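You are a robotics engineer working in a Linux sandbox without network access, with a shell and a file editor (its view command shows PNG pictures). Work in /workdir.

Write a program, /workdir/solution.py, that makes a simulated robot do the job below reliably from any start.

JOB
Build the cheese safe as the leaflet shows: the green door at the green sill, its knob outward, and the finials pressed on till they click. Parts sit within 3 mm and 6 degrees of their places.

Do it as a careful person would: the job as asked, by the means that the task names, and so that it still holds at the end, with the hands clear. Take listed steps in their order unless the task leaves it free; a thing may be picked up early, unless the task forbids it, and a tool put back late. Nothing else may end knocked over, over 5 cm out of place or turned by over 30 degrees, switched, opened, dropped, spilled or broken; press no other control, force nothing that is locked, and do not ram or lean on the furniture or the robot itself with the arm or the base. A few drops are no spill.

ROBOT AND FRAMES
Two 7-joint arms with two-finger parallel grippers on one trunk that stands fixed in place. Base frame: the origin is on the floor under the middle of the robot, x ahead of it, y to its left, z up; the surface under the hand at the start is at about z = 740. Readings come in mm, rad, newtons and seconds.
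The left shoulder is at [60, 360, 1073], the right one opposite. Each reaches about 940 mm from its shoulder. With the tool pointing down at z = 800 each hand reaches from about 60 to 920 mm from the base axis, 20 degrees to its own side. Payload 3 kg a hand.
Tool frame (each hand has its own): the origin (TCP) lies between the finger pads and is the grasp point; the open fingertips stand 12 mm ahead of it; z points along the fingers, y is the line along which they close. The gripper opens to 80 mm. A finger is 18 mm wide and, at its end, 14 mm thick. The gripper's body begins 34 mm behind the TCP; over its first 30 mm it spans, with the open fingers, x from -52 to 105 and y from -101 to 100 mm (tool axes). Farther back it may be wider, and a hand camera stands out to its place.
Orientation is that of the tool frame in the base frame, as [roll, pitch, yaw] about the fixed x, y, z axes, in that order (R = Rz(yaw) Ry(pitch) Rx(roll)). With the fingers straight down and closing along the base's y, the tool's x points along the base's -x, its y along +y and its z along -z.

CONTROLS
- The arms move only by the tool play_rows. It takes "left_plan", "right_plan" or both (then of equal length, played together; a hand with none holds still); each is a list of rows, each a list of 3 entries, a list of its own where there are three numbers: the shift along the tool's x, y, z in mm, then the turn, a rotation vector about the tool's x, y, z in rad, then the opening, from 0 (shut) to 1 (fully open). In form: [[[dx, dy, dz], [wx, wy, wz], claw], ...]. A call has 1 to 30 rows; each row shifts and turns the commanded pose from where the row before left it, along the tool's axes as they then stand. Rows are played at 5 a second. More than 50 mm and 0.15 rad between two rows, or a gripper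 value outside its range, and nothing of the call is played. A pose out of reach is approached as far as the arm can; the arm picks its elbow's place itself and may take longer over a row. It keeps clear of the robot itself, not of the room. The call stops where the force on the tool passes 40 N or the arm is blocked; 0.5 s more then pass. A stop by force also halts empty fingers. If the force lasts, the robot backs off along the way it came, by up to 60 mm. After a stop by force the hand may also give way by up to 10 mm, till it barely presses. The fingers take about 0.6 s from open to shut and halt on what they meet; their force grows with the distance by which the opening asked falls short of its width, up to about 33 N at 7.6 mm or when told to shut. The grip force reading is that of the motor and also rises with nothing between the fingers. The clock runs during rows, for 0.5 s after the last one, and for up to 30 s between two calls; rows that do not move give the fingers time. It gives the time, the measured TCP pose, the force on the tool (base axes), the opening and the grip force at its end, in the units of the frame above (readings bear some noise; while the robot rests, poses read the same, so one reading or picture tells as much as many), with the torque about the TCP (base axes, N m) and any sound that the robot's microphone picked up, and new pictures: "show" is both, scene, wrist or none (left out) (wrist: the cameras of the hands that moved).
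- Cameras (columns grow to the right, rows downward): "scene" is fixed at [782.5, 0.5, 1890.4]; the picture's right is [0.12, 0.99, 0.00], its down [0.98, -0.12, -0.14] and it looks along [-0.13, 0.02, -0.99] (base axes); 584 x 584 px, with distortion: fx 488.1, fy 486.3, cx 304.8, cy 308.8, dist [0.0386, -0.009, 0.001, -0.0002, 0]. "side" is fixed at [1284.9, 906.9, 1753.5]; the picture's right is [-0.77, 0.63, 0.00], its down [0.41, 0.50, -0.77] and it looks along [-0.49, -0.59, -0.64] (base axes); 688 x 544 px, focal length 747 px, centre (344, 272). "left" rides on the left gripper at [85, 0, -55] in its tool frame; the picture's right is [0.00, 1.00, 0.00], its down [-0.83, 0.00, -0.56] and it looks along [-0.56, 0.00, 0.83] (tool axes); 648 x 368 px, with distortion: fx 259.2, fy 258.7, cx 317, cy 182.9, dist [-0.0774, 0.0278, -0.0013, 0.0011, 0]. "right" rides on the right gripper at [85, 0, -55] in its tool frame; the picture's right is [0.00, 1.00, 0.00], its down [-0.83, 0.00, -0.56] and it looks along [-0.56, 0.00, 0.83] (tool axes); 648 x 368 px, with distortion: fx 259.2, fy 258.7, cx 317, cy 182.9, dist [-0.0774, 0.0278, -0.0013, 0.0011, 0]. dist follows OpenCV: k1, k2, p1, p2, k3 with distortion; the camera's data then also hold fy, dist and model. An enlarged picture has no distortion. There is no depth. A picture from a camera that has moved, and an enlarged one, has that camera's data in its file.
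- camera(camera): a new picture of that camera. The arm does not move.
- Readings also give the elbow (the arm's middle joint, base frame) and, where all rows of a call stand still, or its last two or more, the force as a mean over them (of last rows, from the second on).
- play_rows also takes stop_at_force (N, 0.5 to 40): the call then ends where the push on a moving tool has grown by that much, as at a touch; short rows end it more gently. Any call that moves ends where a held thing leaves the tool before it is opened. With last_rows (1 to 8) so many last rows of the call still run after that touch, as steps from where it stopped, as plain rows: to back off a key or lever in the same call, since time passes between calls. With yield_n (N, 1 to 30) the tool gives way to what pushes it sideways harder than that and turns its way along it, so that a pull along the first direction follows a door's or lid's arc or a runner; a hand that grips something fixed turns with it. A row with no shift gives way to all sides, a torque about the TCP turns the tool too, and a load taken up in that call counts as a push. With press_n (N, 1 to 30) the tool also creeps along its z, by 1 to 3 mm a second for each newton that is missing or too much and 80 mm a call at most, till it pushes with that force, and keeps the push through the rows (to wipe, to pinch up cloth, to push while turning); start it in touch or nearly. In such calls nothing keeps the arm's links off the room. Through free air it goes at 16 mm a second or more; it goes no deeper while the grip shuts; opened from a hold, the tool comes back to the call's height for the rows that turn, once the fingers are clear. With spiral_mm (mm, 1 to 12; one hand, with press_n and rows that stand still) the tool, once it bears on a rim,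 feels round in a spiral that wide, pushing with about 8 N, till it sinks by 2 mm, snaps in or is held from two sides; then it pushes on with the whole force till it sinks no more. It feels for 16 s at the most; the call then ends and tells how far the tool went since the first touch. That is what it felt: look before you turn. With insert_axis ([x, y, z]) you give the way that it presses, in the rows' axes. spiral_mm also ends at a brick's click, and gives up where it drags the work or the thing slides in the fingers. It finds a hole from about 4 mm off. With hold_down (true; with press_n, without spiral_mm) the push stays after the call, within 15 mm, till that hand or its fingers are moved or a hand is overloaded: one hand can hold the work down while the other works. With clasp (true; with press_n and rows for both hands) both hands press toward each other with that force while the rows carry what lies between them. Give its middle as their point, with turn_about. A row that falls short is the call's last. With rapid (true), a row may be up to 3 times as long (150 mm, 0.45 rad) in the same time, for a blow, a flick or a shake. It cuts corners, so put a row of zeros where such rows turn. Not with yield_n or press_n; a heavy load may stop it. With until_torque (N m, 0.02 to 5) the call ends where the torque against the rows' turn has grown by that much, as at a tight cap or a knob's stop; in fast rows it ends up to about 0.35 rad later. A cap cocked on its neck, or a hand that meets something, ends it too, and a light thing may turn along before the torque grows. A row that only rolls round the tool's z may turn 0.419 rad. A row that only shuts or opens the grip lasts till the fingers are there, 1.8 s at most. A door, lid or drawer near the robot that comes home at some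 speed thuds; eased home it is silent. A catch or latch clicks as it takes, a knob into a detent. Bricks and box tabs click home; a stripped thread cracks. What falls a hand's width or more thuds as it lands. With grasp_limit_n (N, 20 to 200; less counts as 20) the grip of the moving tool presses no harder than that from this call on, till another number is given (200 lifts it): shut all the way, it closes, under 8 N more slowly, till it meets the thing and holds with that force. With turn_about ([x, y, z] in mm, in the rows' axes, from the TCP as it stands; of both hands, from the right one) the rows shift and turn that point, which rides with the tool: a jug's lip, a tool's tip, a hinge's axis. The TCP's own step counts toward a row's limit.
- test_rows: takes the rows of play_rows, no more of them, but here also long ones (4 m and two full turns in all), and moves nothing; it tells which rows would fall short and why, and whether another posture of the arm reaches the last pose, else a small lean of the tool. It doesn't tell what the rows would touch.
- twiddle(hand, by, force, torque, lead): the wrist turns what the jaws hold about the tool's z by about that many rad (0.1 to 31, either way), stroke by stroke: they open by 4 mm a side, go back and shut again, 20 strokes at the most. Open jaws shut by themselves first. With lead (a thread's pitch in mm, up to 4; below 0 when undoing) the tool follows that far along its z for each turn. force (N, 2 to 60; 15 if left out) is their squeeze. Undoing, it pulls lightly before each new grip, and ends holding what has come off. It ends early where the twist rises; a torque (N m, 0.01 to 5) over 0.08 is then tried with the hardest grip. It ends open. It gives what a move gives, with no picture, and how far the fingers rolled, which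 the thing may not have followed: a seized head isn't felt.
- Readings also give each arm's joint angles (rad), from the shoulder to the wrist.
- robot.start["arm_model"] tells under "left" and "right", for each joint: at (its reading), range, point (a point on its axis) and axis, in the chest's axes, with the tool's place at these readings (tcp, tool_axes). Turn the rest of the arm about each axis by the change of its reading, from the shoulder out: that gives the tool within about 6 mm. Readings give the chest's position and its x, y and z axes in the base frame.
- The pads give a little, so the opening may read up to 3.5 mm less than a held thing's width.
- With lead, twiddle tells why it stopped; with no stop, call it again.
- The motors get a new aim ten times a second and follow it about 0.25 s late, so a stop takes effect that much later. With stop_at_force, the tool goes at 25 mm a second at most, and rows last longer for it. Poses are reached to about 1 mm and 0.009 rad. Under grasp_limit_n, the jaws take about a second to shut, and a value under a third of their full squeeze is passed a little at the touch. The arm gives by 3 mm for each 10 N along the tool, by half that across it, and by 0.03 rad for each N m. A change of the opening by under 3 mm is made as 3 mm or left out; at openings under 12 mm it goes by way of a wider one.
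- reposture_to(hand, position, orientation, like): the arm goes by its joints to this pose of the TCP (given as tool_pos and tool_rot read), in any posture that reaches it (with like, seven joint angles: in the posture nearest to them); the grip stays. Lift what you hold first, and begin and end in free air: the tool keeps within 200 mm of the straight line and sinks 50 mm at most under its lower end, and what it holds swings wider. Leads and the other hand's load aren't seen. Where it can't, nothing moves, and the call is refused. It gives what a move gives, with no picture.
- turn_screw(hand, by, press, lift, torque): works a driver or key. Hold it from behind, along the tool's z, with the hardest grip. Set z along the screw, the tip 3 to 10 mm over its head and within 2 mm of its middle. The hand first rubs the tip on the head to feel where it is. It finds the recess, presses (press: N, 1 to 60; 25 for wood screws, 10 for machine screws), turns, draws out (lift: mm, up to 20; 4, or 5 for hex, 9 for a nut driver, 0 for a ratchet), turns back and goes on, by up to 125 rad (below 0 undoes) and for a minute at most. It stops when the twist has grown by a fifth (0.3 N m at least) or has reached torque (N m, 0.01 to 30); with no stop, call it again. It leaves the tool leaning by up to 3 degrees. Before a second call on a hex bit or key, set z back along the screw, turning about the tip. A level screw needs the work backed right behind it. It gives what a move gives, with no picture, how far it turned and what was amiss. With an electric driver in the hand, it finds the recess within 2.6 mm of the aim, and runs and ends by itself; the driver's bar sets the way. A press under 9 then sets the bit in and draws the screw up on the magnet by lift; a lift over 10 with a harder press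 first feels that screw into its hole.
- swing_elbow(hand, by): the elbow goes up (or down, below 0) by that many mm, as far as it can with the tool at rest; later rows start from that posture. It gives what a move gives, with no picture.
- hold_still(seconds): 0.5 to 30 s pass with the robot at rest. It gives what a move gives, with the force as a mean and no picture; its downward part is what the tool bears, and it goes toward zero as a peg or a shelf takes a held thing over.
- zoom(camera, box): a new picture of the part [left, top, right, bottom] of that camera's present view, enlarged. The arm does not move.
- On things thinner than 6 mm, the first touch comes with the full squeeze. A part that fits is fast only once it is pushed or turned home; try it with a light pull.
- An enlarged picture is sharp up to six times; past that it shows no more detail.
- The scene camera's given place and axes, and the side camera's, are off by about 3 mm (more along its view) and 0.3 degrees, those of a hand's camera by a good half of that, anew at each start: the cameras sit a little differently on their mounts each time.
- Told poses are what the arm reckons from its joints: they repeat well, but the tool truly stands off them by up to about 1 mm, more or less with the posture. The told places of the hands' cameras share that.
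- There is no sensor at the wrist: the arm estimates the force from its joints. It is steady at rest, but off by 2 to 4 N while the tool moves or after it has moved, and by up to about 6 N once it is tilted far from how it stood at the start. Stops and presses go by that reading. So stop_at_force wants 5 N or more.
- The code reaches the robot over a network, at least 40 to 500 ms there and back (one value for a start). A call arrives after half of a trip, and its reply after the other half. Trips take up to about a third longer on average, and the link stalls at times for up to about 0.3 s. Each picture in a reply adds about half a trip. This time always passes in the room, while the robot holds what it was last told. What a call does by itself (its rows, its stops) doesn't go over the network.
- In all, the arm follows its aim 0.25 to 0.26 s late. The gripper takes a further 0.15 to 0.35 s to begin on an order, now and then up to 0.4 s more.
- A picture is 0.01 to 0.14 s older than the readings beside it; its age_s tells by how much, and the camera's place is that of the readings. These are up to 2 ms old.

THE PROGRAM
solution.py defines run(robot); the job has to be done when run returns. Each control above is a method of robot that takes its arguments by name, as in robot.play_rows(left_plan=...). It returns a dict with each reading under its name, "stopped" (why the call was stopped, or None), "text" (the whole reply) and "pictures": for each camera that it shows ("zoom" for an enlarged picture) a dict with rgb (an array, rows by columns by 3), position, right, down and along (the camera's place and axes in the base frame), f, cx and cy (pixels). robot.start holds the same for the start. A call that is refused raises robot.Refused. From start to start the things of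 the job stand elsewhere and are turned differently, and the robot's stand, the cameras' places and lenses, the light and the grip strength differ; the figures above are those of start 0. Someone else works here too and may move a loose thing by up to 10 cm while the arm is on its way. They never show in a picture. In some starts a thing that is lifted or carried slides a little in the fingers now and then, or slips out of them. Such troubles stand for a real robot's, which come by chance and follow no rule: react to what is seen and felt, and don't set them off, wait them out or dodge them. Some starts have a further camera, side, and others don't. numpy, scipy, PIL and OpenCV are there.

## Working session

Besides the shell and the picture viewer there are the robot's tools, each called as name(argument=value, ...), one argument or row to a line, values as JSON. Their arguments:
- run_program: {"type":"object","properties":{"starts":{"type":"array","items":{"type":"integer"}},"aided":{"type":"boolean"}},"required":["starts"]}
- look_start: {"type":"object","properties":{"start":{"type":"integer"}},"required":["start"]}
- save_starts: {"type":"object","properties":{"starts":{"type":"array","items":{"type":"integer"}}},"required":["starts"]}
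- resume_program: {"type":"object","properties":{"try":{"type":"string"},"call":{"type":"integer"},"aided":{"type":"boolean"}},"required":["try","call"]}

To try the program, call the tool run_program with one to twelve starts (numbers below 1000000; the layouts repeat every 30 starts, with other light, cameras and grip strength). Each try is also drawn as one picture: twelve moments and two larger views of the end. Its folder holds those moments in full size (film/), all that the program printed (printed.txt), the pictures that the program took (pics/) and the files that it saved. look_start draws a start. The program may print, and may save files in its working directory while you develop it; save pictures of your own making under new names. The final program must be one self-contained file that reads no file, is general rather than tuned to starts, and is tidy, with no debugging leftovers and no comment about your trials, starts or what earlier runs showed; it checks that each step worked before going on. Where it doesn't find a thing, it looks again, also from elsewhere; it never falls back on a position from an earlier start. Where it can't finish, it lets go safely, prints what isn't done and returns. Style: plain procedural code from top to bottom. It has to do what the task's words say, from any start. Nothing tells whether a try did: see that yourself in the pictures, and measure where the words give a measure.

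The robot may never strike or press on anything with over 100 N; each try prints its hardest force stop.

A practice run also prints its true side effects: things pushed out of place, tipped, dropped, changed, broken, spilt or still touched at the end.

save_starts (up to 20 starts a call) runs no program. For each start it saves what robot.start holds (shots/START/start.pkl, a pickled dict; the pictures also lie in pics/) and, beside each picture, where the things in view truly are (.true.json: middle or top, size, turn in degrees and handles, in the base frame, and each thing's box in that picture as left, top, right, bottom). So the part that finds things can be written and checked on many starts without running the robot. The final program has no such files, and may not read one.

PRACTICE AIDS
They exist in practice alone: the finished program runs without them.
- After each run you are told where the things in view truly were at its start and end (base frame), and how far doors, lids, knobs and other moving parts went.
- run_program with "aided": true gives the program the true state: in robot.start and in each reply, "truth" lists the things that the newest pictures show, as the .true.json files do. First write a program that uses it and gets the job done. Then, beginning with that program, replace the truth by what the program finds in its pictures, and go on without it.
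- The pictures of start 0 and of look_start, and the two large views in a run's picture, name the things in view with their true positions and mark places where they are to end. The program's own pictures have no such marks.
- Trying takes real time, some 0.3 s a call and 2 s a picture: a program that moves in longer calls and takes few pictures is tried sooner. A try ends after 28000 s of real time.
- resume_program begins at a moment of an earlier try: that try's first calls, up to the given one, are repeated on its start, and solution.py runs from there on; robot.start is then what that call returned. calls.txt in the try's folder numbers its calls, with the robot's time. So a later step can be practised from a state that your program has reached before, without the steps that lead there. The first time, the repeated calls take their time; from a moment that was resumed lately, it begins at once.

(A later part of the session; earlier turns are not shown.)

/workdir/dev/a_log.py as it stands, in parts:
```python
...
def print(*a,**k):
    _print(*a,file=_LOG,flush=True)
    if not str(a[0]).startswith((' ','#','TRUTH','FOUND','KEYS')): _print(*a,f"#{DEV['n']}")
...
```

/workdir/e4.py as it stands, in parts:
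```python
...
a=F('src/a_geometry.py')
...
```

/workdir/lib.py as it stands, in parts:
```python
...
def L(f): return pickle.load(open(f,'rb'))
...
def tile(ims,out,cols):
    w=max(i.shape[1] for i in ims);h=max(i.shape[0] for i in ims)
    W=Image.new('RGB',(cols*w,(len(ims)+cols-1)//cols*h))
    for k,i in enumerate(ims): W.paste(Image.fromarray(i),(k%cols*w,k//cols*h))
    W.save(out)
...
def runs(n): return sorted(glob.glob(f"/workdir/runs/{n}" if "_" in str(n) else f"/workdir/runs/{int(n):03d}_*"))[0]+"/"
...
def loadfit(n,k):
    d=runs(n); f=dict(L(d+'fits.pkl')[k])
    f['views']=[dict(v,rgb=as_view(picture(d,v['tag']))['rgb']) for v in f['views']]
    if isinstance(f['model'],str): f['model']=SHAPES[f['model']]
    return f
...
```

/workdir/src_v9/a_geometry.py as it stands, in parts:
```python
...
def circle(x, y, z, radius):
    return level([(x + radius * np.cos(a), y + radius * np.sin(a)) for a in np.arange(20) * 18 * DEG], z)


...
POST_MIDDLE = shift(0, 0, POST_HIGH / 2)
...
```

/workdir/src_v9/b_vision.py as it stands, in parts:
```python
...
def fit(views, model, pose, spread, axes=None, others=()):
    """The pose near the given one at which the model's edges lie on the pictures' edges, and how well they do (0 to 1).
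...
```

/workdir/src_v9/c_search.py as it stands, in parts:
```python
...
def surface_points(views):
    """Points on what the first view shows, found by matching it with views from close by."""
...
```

View /workdir/runs/039_start30/film.png

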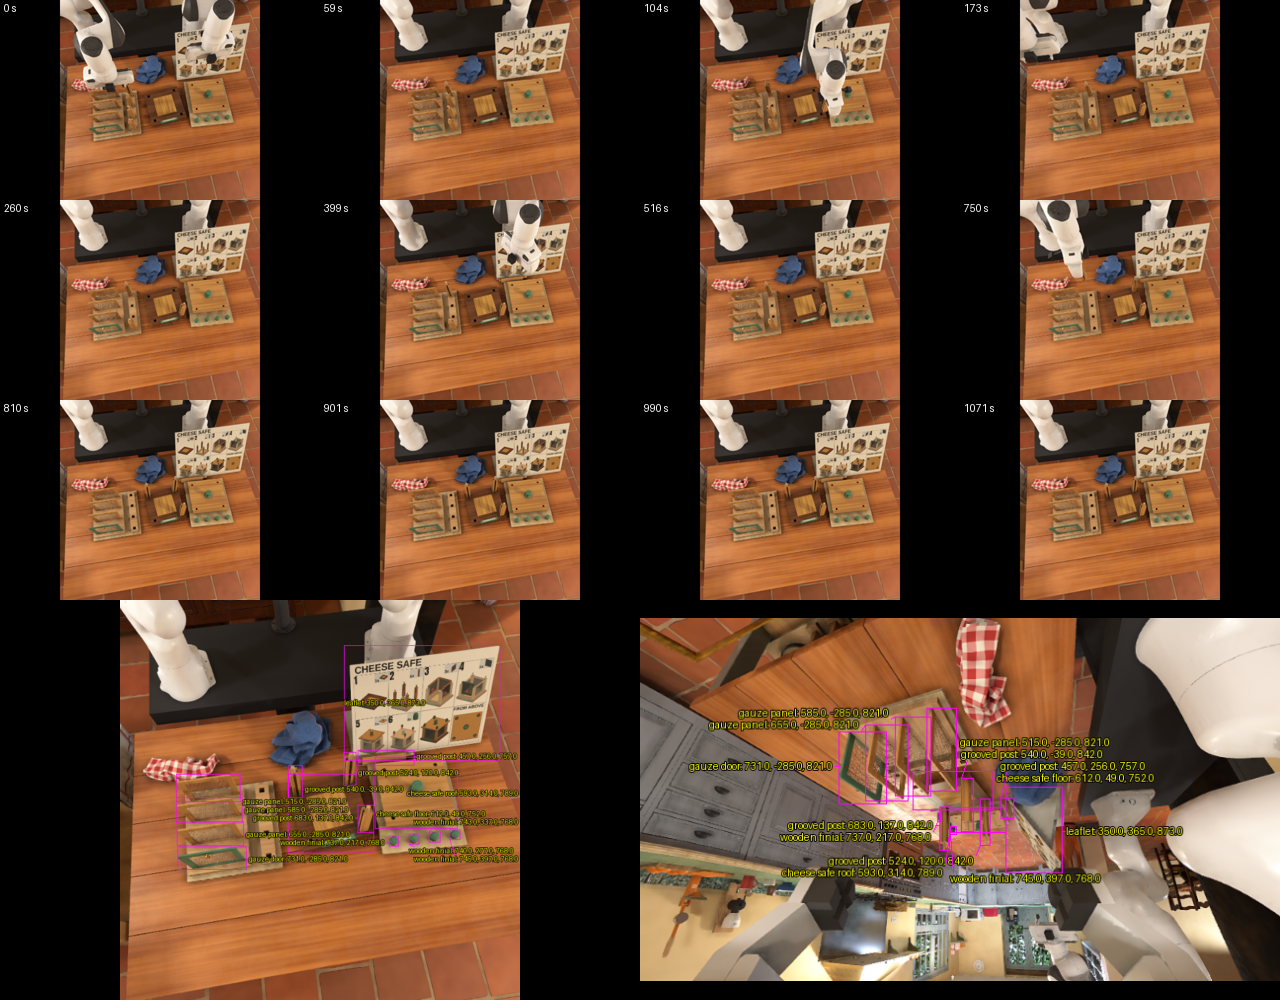

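```bash
cd /workdir && grep -v "^FOUND" runs/039_start30/log.txt | grep -n "slipped\|true#\|TRUTH\|fit_post\|plan\|Taking" | cut -c1-260 | head -24; ls runs/039_start30/pics | grep png | tr '\n' ' ' | cut -c1-1500; cat t57.py
```

```text
3:      true#4 board [623, 312, 751] 87
4:      true#5 pan [420, -860, 905] 90
24:      true#26 napkin [402, -384, 765] 0
29:#33 t84 plan post 2: left c0.8 to set_in [683.0, 137.0] h135 tilt 0/0 yaw 180/-84 q[1.0, 0.4, -0.3, 1.6, 0.1, 1.2, -2.5] w24
30:      true#34 t-shirt [348, 4, 772] 0
32:      true#42 post [683, 138, 1052] -174
42:#57 t134 plan post 3: right c0.7 to set_in [525.0, 119.0] h135 tilt 0/0 yaw -0/96 q[0.2, 0.3, 0.2, 1.7, -0.0, 1.2, 0.4] w24
44:      true#65 post [510, 244, 801] 160 t93
46:Taking stock again: the post 3 slipped out of the fingers
47:      true#66 post [457, 256, 757] -2 t90
53:    fit_post from [524.0, 118.0, 1046.0] s0.00 mid [522.3, 112.5, 1071.3] z[0.02, 0.06, 1.0] x[0.55, -0.84, 0.04]
56:    fit_post from [337.0, -54.0, 768.0] s0.14 mid [332.0, -55.0, 771.5] z[-0.76, 0.59, 0.26] x[0.1, -0.29, 0.95]
59:    fit_post from [424.0, -45.0, 755.0] s0.12 mid [412.8, -48.6, 751.6] z[-0.21, -0.98, -0.01] x[-0.01, -0.01, 1.0]
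62:    fit_post from [411.0, 17.0, 754.0] s0.14 mid [400.0, 25.5, 752.1] z[0.53, -0.85, 0.06] x[-0.03, 0.05, 1.0]
63:TRUTH at stock floor [612, 49, 752] 96; post [725, -145, 844] 90; post [457, 256, 757] -2 t90; post [683, 137, 842] -174; post [515, -145, 844] 0; door [731, -285, 821] 90; panel [655, -285, 821] 90; panel [585, -285, 821] 90; panel [515, -285, 821] 90; roo
64:Taking stock again: the post 3 was not found
70:    fit_post from [524.0, 118.0, 1046.0] s0.33 mid [530.3, 117.8, 1031.4] z[-0.01, -0.04, -1.0] x[-0.89, 0.45, -0.01]
73:    fit_post from [733.0, 47.0, 749.0] s0.27 mid [731.0, 88.9, 746.7] z[-0.03, 1.0, 0.02] x[0.36, 0.03, -0.93]
76:    fit_post from [328.0, -47.0, 774.0] s0.14 mid [323.2, -43.0, 771.9] z[-0.73, 0.59, 0.35] x[0.21, -0.29, 0.93]
79:    fit_post from [422.0, -53.0, 755.0] s0.14 mid [418.7, -49.7, 752.8] z[-0.36, -0.93, -0.03] x[-0.55, 0.19, 0.81]
82:    fit_post from [530.0, 118.0, 1039.0] s0.13 mid [534.9, 122.7, 1031.3] z[0.01, -0.05, -1.0] x[-0.92, 0.38, -0.02]
83:TRUTH at stock floor [612, 49, 752] 96; post [725, -145, 844] 90; post [457, 256, 757] -2 t90; post [683, 137, 842] -174; post [515, -145, 844] 0; door [731, -285, 821] 90; panel [655, -285, 821] 90; panel [585, -285, 821] 90; panel [515, -285, 821] 90; roo
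84:Taking stock again: the post 3 is not where it was
90:    fit_post from [530.0, 118.0, 1039.0] s0.15 mid [523.0, 120.9, 1022.7] z[0.02, 0.03, 1.0] x[-0.87, 0.5, -0.0]
000_left.png 000_right.png 000_scene.png 000_side.png 001_zoom.png 002_zoom.png 007_left.png 010_left.png 014_right.png 016_right.png 019_scene.png 020_side.png 023_zoom.png 025_zoom.png 028_zoom.png 030_zoom.png 034_zoom.png 037_zoom.png 045_zoom.png 054_zoom.png 057_zoom.png 067_zoom.png 076_zoom.png 088_left.png 091_left.png 095_right.png 098_right.png 100_scene.png 101_side.png 104_zoom.png 106_zoom.png 108_zoom.png 110_zoom.png 112_zoom.png 114_zoom.png 117_zoom.png 119_zoom.png 121_zoom.png 122_scene.png 123_side.png 126_left.png 129_left.png 132_right.png 134_right.png 137_scene.png 138_side.png 140_zoom.png 142_zoom.png 145_zoom.png 147_zoom.png 149_zoom.png 151_zoom.png 153_zoom.png 155_zoom.png 157_zoom.png 161_zoom.png 163_zoom.png 165_zoom.png 166_scene.png 167_side.png 169_left.png 171_left.png 174_right.png 177_right.png 179_scene.png 180_side.png 182_zoom.png 184_zoom.png 186_zoom.png 189_zoom.png 191_zoom.png 193_zoom.png 195_zoom.png 197_zoom.png 199_zoom.png 200_scene.png 201_side.png 203_left.png 205_left.png 208_right.png 210_right.png 213_scene.png 214_side.png 216_zoom.png 218_zoom.png 220_zoom.png 222_zoom.png 224_zoom.png 226_zoom.png 229_zoom.png 231_zoom.png 233_zoom.png 236_zoom.png 238_zoom.png 240_zoom.png 241_scene.png 242_side.png 244_zoom.png 246_zoom.png 248_zoom.png 250_zoom.png 257_zoom.png 264_zoom.png 270_left.png 272_left.png 276_right.png 278_right.png 280_scene.png 281_side.png 283_zoom.png 285_zoom.png 287_zoom.png 289_zoom.png 291_zoo
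from lib import *
import sys
ims=[]
for a in sys.argv[2:]:
    n,k=a.split(':'); f=loadfit(n,int(k))
    for v in f['views']: ims.append(draw(v,[(f['model'],f['result'])],float(sys.argv[1]),f['others']))
tile(ims,'pics/a.png',2)
```

```bash
cd /workdir && grep -c "" runs/039_start33/log.txt; grep -v "^FOUND" runs/039_start33/log.txt | grep -v "^    fit[0-9]\|grooves\|find \|finial_in\|green" | cut -c1-230 | head -50
```

```text
162
      true#4 board [670, 305, 751] 90
      true#13 board [670, -245, 754] 90
      true#19 t-shirt [398, 4, 772] 0
    #23 r [690.4, 40.2, 776.4] F[-0.2, 0.1, -0.2] w63.9 {'stop_at_force': 6} | stopped in row 8 (right hand): TOUCH
      true#41 napkin [452, -384, 765] 0
#47 t117 plan post 4: right c1.7 to set_in [559.0, -49.0] h135 tilt 0/0 yaw 180/91 q[0.2, 0.3, 0.1, 1.6, -0.0, 1.2, -2.8] w24
    #63 r [558.7, -49.1, 899.0] F[0.6, 0.6, -0.5] w23.7 {'stop_at_force': 8} | stopped in row 8 (right hand): TOUCH
    LOWER post 4 True 
#69 t158 plan post 2: right c1.0 to set_in [555.0, 110.0] h135 tilt 0/0 yaw -180/1 q[0.2, 0.2, 0.2, 1.8, -0.0, 1.1, -2.8] w24
      true#76 post [723, -145, 845] -180 t13; post [687, -147, 851] 93 t24
    #76 r [635.2, -146.0, 1111.7] F[1.0, 0.7, -0.5] w0.0 {} | heard: thud / stopped in row 6 (right hand): the held thing left the tool; the commanded pose is now the measured one
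Taking stock again: the post 2 slipped out of the fingers
      true#77 post [723, -145, 845] -180 t12; post [686, -147, 851] 93 t24
    fit_post from [636.0, -146.0, 1047.0] s0.22 mid [636.6, -150.1, 1077.3] z[0.02, 0.06, 1.0] x[0.39, 0.92, -0.06]
    fit_post from [735.0, -148.0, 865.0] s0.16 mid [733.6, -143.7, 906.0] z[0.03, 0.03, 1.0] x[-0.21, -0.98, 0.03]
    fit_post from [664.0, -146.0, 815.0] s0.16 mid [662.0, -143.8, 794.4] z[-0.36, 0.15, -0.92] x[-0.02, 0.99, 0.17]
    fit_post from [693.0, -149.0, 844.0] s0.28 mid [683.1, -148.3, 835.8] z[-0.57, 0.03, -0.82] x[-0.8, 0.17, 0.57]
    fit_post from [688.0, -149.0, 842.0] s0.24 mid [680.7, -145.8, 825.0] z[-0.53, -0.04, -0.85] x[-0.85, -0.0, 0.53]
TRUTH at stock floor [637, 32, 752] -179; post [558, -49, 842] 0; post [723, -145, 845] -180 t12; post [686, -147, 851] 93 t24; post [565, -145, 844] 0; door [781, -285, 821] 90; panel [705, -285, 821] 90; panel [635, -285, 821] 9
Taking stock again: the post 2 is not where it was
    fit_post from [688.0, -149.0, 842.0] s0.25 mid [676.8, -149.0, 827.9] z[0.57, 0.01, 0.82] x[0.8, -0.24, -0.55]
    fit_post from [734.0, -146.0, 849.0] s0.18 mid [727.9, -144.3, 828.9] z[-0.0, -0.01, -1.0] x[-0.69, 0.72, -0.01]
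    fit_post from [668.0, -145.0, 819.0] s0.20 mid [679.7, -143.9, 827.6] z[-0.32, 0.11, -0.94] x[0.03, 0.99, 0.11]
    fit_post from [694.0, -143.0, 848.0] s0.23 mid [675.7, -144.2, 829.8] z[-0.58, 0.01, -0.82] x[-0.81, 0.07, 0.58]
TRUTH at stock floor [637, 32, 752] -179; post [558, -49, 842] 0; post [723, -145, 845] -180 t12; post [686, -147, 851] 93 t24; post [565, -145, 844] 0; door [781, -285, 821] 90; panel [705, -285, 821] 90; panel [635, -285, 821] 9
Taking stock again: the post 2 was not found
    fit_post from [688.0, -149.0, 842.0] s0.26 mid [683.0, -142.7, 835.9] z[-0.57, -0.05, -0.82] x[-0.23, 0.97, 0.11]
    fit_post from [665.0, -145.0, 818.0] s0.16 mid [667.9, -148.9, 817.0] z[-0.38, -0.0, -0.93] x[-0.87, 0.34, 0.36]
    fit_post from [477.0, -29.0, 758.0] s0.10 mid [479.2, -5.5, 757.4] z[0.03, 1.0, 0.01] x[-0.11, -0.0, 0.99]
    fit_post from [737.0, -149.0, 896.0] s0.17 mid [740.6, -161.0, 862.8] z[0.19, -0.11, -0.98] x[-0.88, 0.43, -0.22]
TRUTH at stock floor [637, 32, 752] -179; post [558, -49, 842] 0; post [723, -145, 845] -180 t12; post [686, -147, 851] 93 t24; post [565, -145, 844] 0; door [781, -285, 821] 90; panel [705, -285, 821] 90; panel [635, -285, 821] 9
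Taking stock again: the post 2 was not found
    fit_post from [688.0, -149.0, 842.0] s0.26 mid [685.9, -149.9, 833.6] z[-0.53, 0.0, -0.85] x[0.57, 0.74, -0.36]
    fit_post from [734.0, -154.0, 855.0] s0.19 mid [728.2, -146.6, 861.7] z[-0.22, -0.09, -0.97] x[-0.96, 0.18, 0.2]
    fit_post from [665.0, -149.0, 817.0] s0.27 mid [674.5, -145.9, 828.1] z[0.34, -0.02, 0.94] x[-0.13, 0.99, 0.06]
    fit_post from [665.0, -155.0, 814.0] s0.17 mid [662.2, -161.0, 788.9] z[-0.25, -0.28, -0.93] x[-0.72, -0.58, 0.37]
TRUTH at stock floor [637, 32, 752] -179; post [558, -49, 842] 0; post [723, -145, 845] -180 t12; post [686, -147, 851] 93 t24; post [565, -145, 844] 0; door [781, -285, 821] 90; panel [705, -285, 821] 90; panel [635, -285, 821] 9
Taking stock again: the post 2 was not found
    fit_post from [688.0, -149.0, 842.0] s0.27 mid [678.8, -147.6, 825.8] z[-0.54, -0.01, -0.84] x[-0.84, 0.04, 0.54]
    fit_post from [736.0, -146.0, 863.0] s0.28 mid [726.4, -148.0, 846.4] z[0.14, 0.02, 0.99] x[-0.98, -0.14, 0.14]
    fit_post from [635.0, 185.0, 760.0] s0.16 mid [637.4, 187.8, 757.7] z[1.0, 0.09, 0.04] x[-0.04, -0.01, 1.0]
    fit_post from [665.0, -144.0, 818.0] s0.29 mid [674.0, -136.9, 826.8] z[0.38, -0.01, 0.92] x[0.13, -0.99, -0.07]
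    fit_post from [671.0, -137.0, 819.0] s0.17 mid [666.1, -137.4, 806.4] z[-0.41, 0.01, -0.91] x[0.13, -0.99, -0.07]
TRUTH at stock floor [637, 32, 752] -179; post [558, -49, 842] 0; post [723, -145, 845] -180 t12; post [686, -147, 851] 93 t24; post [565, -145, 844] 0; door [781, -285, 821] 90; panel [705, -285, 821] 90; panel [635, -285, 821] 9
Taking stock again: the post 2 is not where it was
    fit_post from [671.0, -137.0, 819.0] s0.32 mid [674.2, -136.5, 825.7] z[0.41, -0.01, 0.91] x[0.15, -0.99, -0.08]
    fit_post from [734.0, -142.0, 868.0] s0.21 mid [724.9, -143.3, 841.3] z[-0.09, 0.1, -0.99] x[0.99, -0.04, -0.1]
    fit_post from [664.0, -147.0, 820.0] s0.15 mid [665.5, -150.1, 793.1] z[-0.28, -0.1, -0.95] x[-0.96, 0.02, 0.28]
    fit_post from [689.0, -147.0, 854.0] s0.18 mid [678.3, -152.2, 825.3] z[-0.56, 0.01, -0.83] x[-0.52, 0.77, 0.37]
    fit_post from [671.0, -136.0, 818.0] s0.25 mid [672.5, -136.0, 829.3] z[0.37, -0.02, 0.93] x[0.28, -0.95, -0.13]
```

```bash
cd /workdir && cat > t70.py <<'E'
from lib import *
import sys
d=runs(sys.argv[1]); ims=[np.array(Image.open(glob.glob(d+f'pics/{t}_*.png')[0]).convert('RGB')) for t in sys.argv[3:]]
tile(ims,'pics/a.png',int(sys.argv[2]))
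E
ls runs/039_start33/pics | grep png | tr '\n' ' ' | cut -c1-700; python t70.py 039_start30 2 104 110 117 100
```

```text
000_left.png 000_right.png 000_scene.png 000_side.png 001_zoom.png 002_zoom.png 008_left.png 011_left.png 015_right.png 017_right.png 020_scene.png 021_side.png 027_zoom.png 041_zoom.png 046_zoom.png 049_zoom.png 054_zoom.png 057_zoom.png 064_zoom.png 073_zoom.png 075_zoom.png 085_zoom.png 091_zoom.png 101_left.png 103_left.png 108_right.png 110_right.png 113_scene.png 114_side.png 117_zoom.png 119_zoom.png 121_zoom.png 123_zoom.png 125_zoom.png 127_zoom.png 130_zoom.png 132_zoom.png 134_zoom.png 137_zoom.png 139_zoom.png 141_zoom.png 142_scene.png 143_side.png 146_left.png 148_left.png 152_right.png 154_right.png 156_scene.png 157_side.png 159_zoom.png 161_zoom.png 163_zoom.png 166_zoom.png
```

View /workdir/pics/a.png

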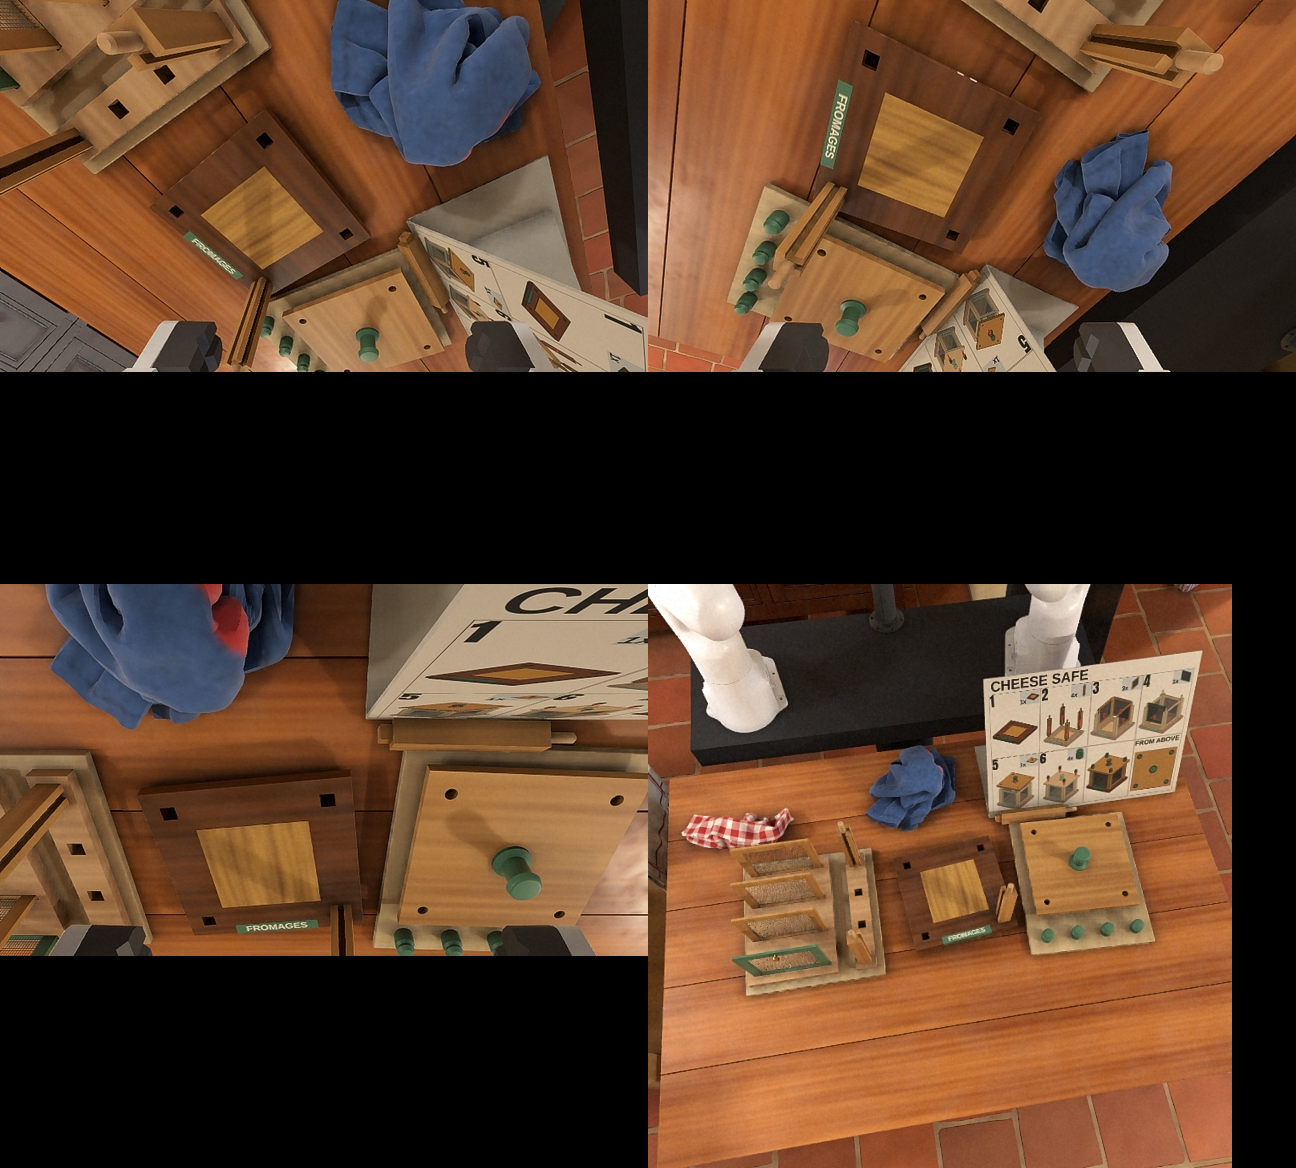

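```bash
cd /workdir && python t70.py 039_start33 2 117 123 130 137 139 141
```

```text
(no output)
```

View /workdir/pics/a.png

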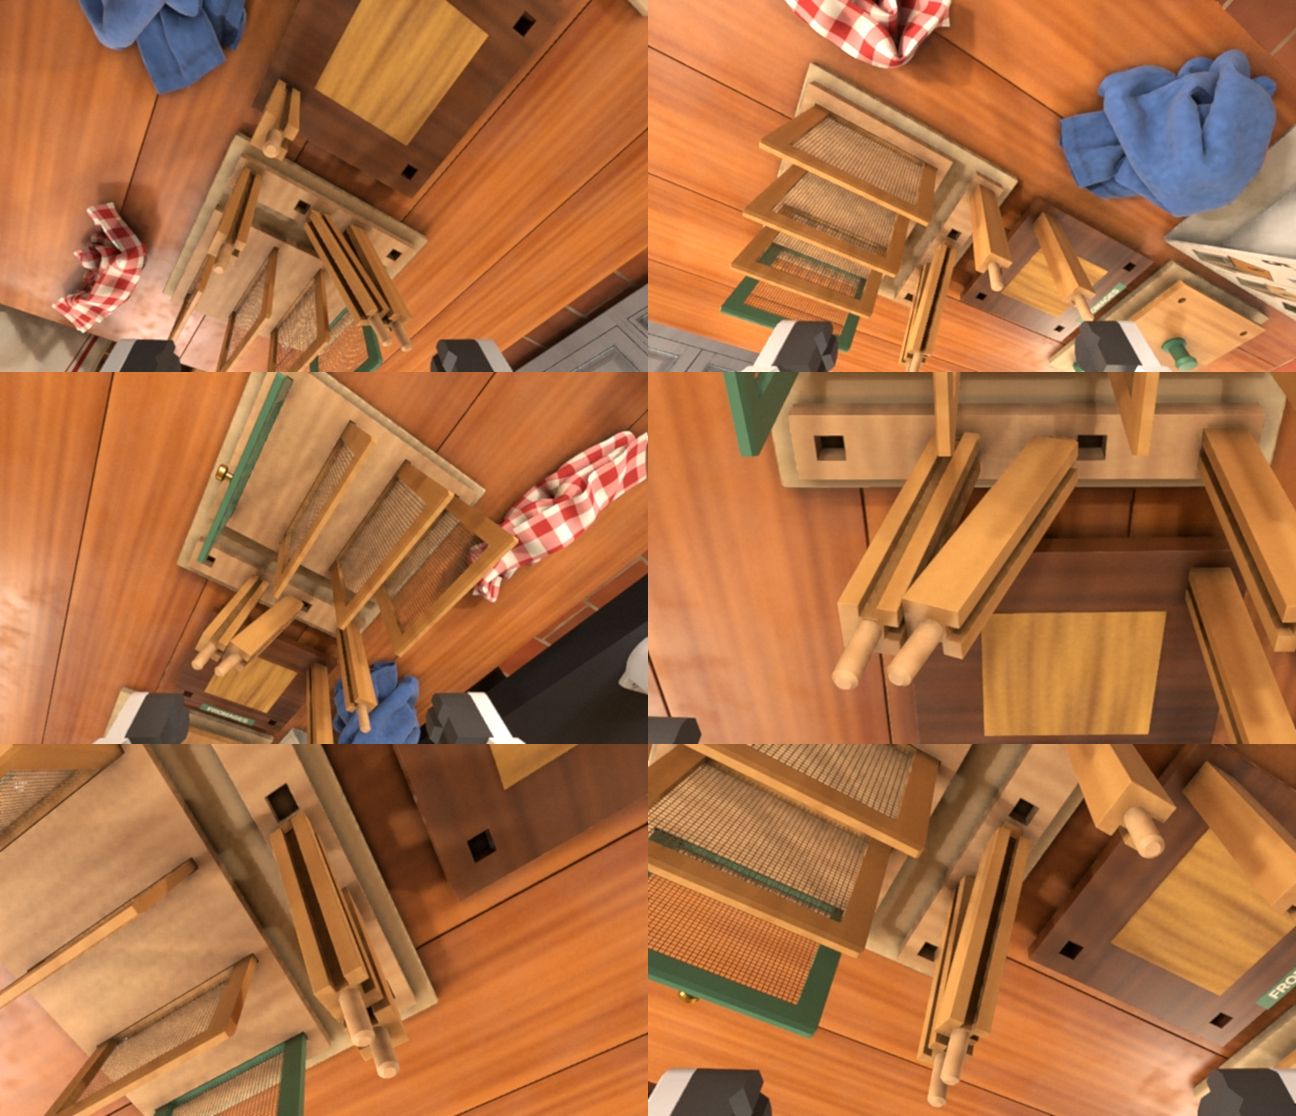

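```bash
cd /workdir && for d in runs/0[2-3][0-9]_*; do [ -f $d/log.txt ] || continue; s=$(grep "^Taking.*slipped" $d/log.txt | sed 's/.*the \([a-z]*\).* slipped.*/\1/' | tr '\n' ' '); [ -n "$s" ] && echo "$(basename $d) | $s| nf=$(grep -c 'not found\|not where' $d/log.txt) nw=$(grep -c 'no way' $d/log.txt) $(grep -q 'is built' $d/log.txt && echo OK || echo FAIL)"; done | tail -70
```

```text
025_start0 | post | nf=0 nw=5 FAIL
025_start6 | post | nf=0 nw=5 FAIL
027_start1 | post post post | nf=0 nw=2 FAIL
027_start2 | post post | nf=0 nw=0 FAIL
027_start4 | post post | nf=0 nw=0 FAIL
027_start7 | post post post post | nf=0 nw=3 FAIL
029_start1 | post post post post | nf=0 nw=1 FAIL
029_start2 | post post post post | nf=1 nw=5 FAIL
029_start29 | post post post | nf=1 nw=6 FAIL
029_start9 | post post post post | nf=0 nw=9 FAIL
032_start10 | post | nf=1 nw=0 OK
032_start13 | post | nf=1 nw=1 OK
033_start16 | post post | nf=6 nw=2 FAIL
034_start16 | post | nf=9 nw=3 FAIL
035_start16 | roof | nf=3 nw=0 FAIL
036_start16 | finial | nf=0 nw=0 OK
037_start18 | finial post | nf=1 nw=2 OK
037_start27 | post | nf=0 nw=0 OK
039_start30 | post post | nf=3 nw=7 FAIL
039_start31 | post | nf=0 nw=0 OK
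039_start33 | post | nf=6 nw=0 FAIL
039_start34 | finial | nf=0 nw=7 FAIL
039_start35 | post | nf=0 nw=0 OK
039_start36 | post | nf=1 nw=0 OK
039_start37 | post post | nf=0 nw=2 OK
039_start40 | post | nf=0 nw=0 OK
```

```bash
cd /workdir && cat dev/x_slip.py; cat > mkset.py <<'E'
from lib import *
import re
out=[]
for d in sorted(glob.glob('runs/0[2-9][0-9]_*')):
    try: fits=L(d+'/fits.pkl')
    except Exception: continue
    log=open(d+'/log.txt').read().split('\n'); seen=set(); rnd=0
    for i,l in enumerate(log):
        if l.startswith('Taking stock'): rnd+=1
        m=re.match(r'    fit(\d+) post',l)
        if m and len(fits[int(m[1])]['views'])==9:
            f=fits[int(m[1])]; tags=tuple(v['tag'] for v in f['views'])
            if tags in seen: continue
            seen.add(tags)
            tr=next((x for x in log[i:] if x.startswith('TRUTH')),'')
            posts=re.findall(r'post \[(-?\d+), (-?\d+), (-?\d+)\] (-?\d+)(?: t(\d+))?',tr)
            posts=[[int(v or 0) for v in p] for p in posts]
            out.append(dict(run=d[5:],fit=int(m[1]),rnd=rnd,posts=posts,lost=(f['pose']@POST_MIDDLE)[:3,3]))
            print(len(out)-1,d[5:],rnd,[p for p in posts if p[4] or p[2]<835])
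pickle.dump(out,open('postset.pkl','wb'))
E
python mkset.py
```

```text
_take=take
def take(name,plan):
    if name.startswith('post') and name not in DEV.setdefault('dropped',set()):
        DEV['dropped'].add(name)
        rng=np.random.default_rng(int(abs(STATE['robot'].start['left_tool_pos'][0])*10)+len(DEV['dropped'])+SEED)
        k=rng.integers(-2,14); plan=dict(plan,across=plan['across'][:k+1] if k>=0 else [at_height(plan['pick'],plan['high']+1)])
        _take(name,plan); print('DROP',name,k,tool(plan['hand'])[:3,3].round())
        set_jaws(plan['hand'],30); set_jaws(plan['hand'],0)
    _take(name,plan)
SEED=0
def build():
    for force in (16, 20, 24, 20, 16, 24):
        draw_floor_near(force)
    place_posts()
    park('left');park('right');_truth_dump('end')
0 025_start0 1 [[679, -250, 780, 176, 90]]
1 025_start6 1 []
2 027_start1 1 [[854, 8, 752, 118, 90]]
3 027_start1 2 [[850, 9, 752, 118, 90]]
4 027_start1 3 [[558, 55, 801, -88, 59]]
5 027_start1 4 [[892, -173, 752, 159, 90], [558, 55, 801, -88, 59]]
6 027_start2 1 []
7 027_start2 2 [[621, -171, 779, 90, 88]]
8 027_start4 1 []
9 027_start4 2 []
10 027_start7 1 [[449, -295, 845, 0, 11]]
11 027_start7 2 [[390, -245, 752, -39, 90]]
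12 027_start7 3 [[624, -169, 776, -40, 90]]
13 027_start7 4 [[829, -241, 752, 90, 90], [624, -169, 776, -40, 90]]
14 029_start1 1 []
15 029_start1 2 [[674, -243, 830, -159, 0]]
16 029_start1 3 [[764, -301, 788, 109, 72]]
17 029_start1 4 []
18 029_start2 1 [[748, -172, 779, 159, 89]]
19 029_start2 2 [[748, -172, 779, 159, 89]]
20 029_start2 3 [[748, -172, 779, 159, 89], [466, -80, 761, -152, 97]]
21 029_start2 4 [[748, -172, 779, 159, 89], [602, -128, 778, 90, 89]]
22 029_start2 5 [[543, -149, 778, -118, 90]]
23 029_start29 1 [[686, 119, 777, -97, 89], [644, 212, 845, 0, 12]]
24 029_start29 2 [[644, 212, 845, 0, 12]]
25 029_start29 3 [[644, 212, 845, 0, 12]]
26 029_start29 4 [[676, 213, 779, 11, 88]]
27 029_start9 1 []
28 029_start9 2 [[662, -101, 776, -40, 90]]
29 029_start9 3 [[661, -308, 780, 63, 90]]
30 029_start9 4 [[717, -98, 776, -165, 90], [661, -308, 780, 61, 90]]
31 029_start9 5 [[661, -308, 780, 61, 90]]
32 031_start3 1 []
33 032_start10 1 []
34 032_start13 1 [[637, -208, 776, -162, 90]]
35 033_start16 2 [[775, -215, 845, 90, 21]]
36 033_start16 3 [[633, -54, 776, 94, 90]]
37 034_start16 1 []
38 037_start18 3 [[706, -95, 846, 90, 13]]
39 037_start27 1 [[731, -331, 780, 177, 90]]
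40 039_start30 1 [[457, 256, 757, -2, 90]]
41 039_start30 2 [[457, 256, 757, -2, 90]]
42 039_start30 3 [[457, 256, 757, -2, 90]]
43 039_start30 4 [[457, 256, 757, -2, 90]]
44 039_start30 5 [[588, -43, 776, 156, 90], [457, 256, 757, -2, 90]]
45 039_start31 1 []
46 039_start33 1 [[723, -145, 845, -180, 12], [686, -147, 851, 93, 24]]
47 039_start33 2 [[723, -145, 845, -180, 12], [686, -147, 851, 93, 24]]
48 039_start33 3 [[723, -145, 845, -180, 12], [686, -147, 851, 93, 24]]
49 039_start33 4 [[723, -145, 845, -180, 12], [686, -147, 851, 93, 24]]
50 039_start33 5 [[723, -145, 845, -180, 12], [686, -147, 851, 93, 24]]
51 039_start33 6 [[723, -145, 845, -180, 12], [686, -147, 851, 93, 24]]
52 039_start35 1 [[673, 68, 776, 162, 90]]
53 039_start36 1 [[615, -85, 844, 3, 34], [567, -95, 845, 90, 12]]
54 039_start36 2 [[615, -85, 844, 3, 34], [567, -95, 845, 90, 12]]
55 039_start37 1 [[464, -321, 846, 0, 18]]
56 039_start37 2 [[523, -27, 776, 43, 90]]
57 039_start40 1 []
```

```bash
cd /workdir && cat > mkset.py <<'E'
from lib import *
import re,os
out=[]
for d in sorted(glob.glob('runs/0[2-9][0-9]_*')):
    try: fits=L(d+'/fits.pkl')
    except Exception: continue
    log=open(d+'/log.txt').read().split('\n'); seen=set(); rnd=0; recent=[]
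    for i,l in enumerate(log):
        if l.startswith('Taking stock'): rnd+=1
        if ' plan ' in l: recent=[]
        if 'true#' in l: recent+=re.findall(r'post \[(-?\d+), (-?\d+), (-?\d+)\] (-?\d+)(?: t(\d+))?',l)
        m=re.match(r'    fit(\d+) post',l)
        if m and len(fits[int(m[1])]['views'])==9:
            f=fits[int(m[1])]; tags=tuple(v['tag'] for v in f['views'])
            if tags in seen or not os.path.exists(d+f'/things{rnd}.pkl'): continue
            seen.add(tags)
            tr=next((x for x in log[i:] if x.startswith('TRUTH')),'')
            posts=re.findall(r'post \[(-?\d+), (-?\d+), (-?\d+)\] (-?\d+)(?: t(\d+))?',tr)
            posts=[[int(v or 0) for v in p] for p in posts]
            for p in recent[::-1][:2]:
                p=[int(v or 0) for v in p]
                if p[2]<870 and all(np.linalg.norm(np.subtract(p[:3],q[:3]))>15 for q in posts): posts.append(p)
            out.append(dict(run=d[5:],fit=int(m[1]),rnd=rnd,posts=posts,lost=(f['pose']@POST_MIDDLE)[:3,3]))
            if not [p for p in posts if p[4] or p[2]<835]: print(len(out)-1,d[5:],rnd,posts)
pickle.dump(out,open('postset.pkl','wb')); print(len(out))
E
python mkset.py; cat > mkcloud.py <<'E'
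from lib import *
import os
os.makedirs('clouds',exist_ok=True)
for s in L('postset.pkl'):
    fn=f"clouds/{s['run']}_{s['fit']}.pkl"
    if os.path.exists(fn): continue
    views=loadfit(s['run'],s['fit'])['views']
    pickle.dump([surface_points(views[k:k+3]).astype(np.float32) for k in (0,3,6)],open(fn,'wb'))
E
time python mkcloud.py; du -sh clouds
```

```text
1 025_start6 1 [[725, -95, 844, 90, 0], [655, -95, 844, -180, 0], [706, 153, 842, 178, 0], [515, -95, 844, 0, 0]]
6 027_start2 1 [[726, -55, 854, 107, 0], [705, -145, 844, 180, 0], [635, -145, 844, 90, 0], [565, -145, 844, 0, 0]]
8 027_start4 1 [[675, -245, 844, 90, 0], [605, -245, 844, 180, 0], [503, -154, 854, 27, 0], [465, -245, 844, 0, 0]]
9 027_start4 2 [[675, -245, 844, 90, 0], [605, -245, 844, 179, 0], [613, -135, 842, 94, 0], [465, -245, 844, 0, 0]]
14 029_start1 1 [[775, -295, 844, 90, 0], [705, -295, 844, 180, 0], [721, -33, 842, -175, 0], [565, -295, 844, 0, 0]]
17 029_start1 4 [[579, -209, 842, 6, 0], [561, -50, 842, -84, 0], [720, -32, 842, -175, 0], [715, -208, 854, 83, 0]]
27 029_start9 1 [[613, -62, 854, -38, 0], [705, -245, 844, 180, 0], [635, -245, 844, 90, 0], [565, -245, 844, 0, 0]]
32 031_start3 1 [[557, -48, 842, 0, 0], [705, -145, 844, 180, 0], [635, -145, 844, 90, 0], [565, -145, 844, -2, 0]]
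33 032_start10 1 [[564, 60, 854, -125, 0], [655, -145, 844, 180, 0], [685, 99, 842, 178, 0], [515, -145, 844, 0, 0]]
37 034_start16 1 [[767, -235, 856, 80, 0], [705, -245, 844, -180, 0], [717, 10, 842, -179, 0], [565, -245, 844, 0, 0]]
45 039_start31 1 [[775, -295, 844, 90, 0], [705, -295, 844, 180, 0], [701, -100, 854, 165, 0], [565, -295, 844, 0, 0]]
57 039_start40 1 [[725, -145, 844, 93, 0], [655, -145, 844, -180, 0], [685, 99, 842, 178, 0], [515, -145, 844, 0, 0]]
58
Still running in the background as job /tmp/bash_jobs.1000/dba1a0923198 (pid 11994).
```

```bash
cd /workdir && cat /tmp/bash_jobs.1000/dba1a0923198/stderr | tail -4; cat > t71.py <<'E'
from lib import *
import sys
S=L('postset.pkl'); ims=[]
for k in map(int,sys.argv[1:]):
    s=S[k]; C=L(f"clouds/{s['run']}_{s['fit']}.pkl")
    p=[p for p in s['posts'] if p[4] or p[2]!=842 and p[2]!=844][-1]; c=np.array(p[:3],float)
    for a,b,o in ((0,1,2),(0,2,1),(1,2,0)):
        im=np.zeros((420,420,3),np.uint8)
        for ch,P in enumerate(C):
            Q=P[(np.abs(P-c)<[105,105,105]).all(1)&((P[:,2]>748) if o==2 else np.abs(P[:,o]-c[o])<30)]-c
            u=np.clip((Q[:,[a,b]]*[2,-2]+210).astype(int),0,419)
            im[u[:,1],u[:,0],ch]=255 if o!=2 else np.clip(150+Q[:,2]*3,60,255)
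        cv2.circle(im,(210,210),4,(255,255,255),1); ims.append(im)
tile(ims,'pics/a.png',3)
E
python t71.py 46 40 53
```

```text
real	11m42.863s
user	10m58.785s
sys	1m5.098s
```

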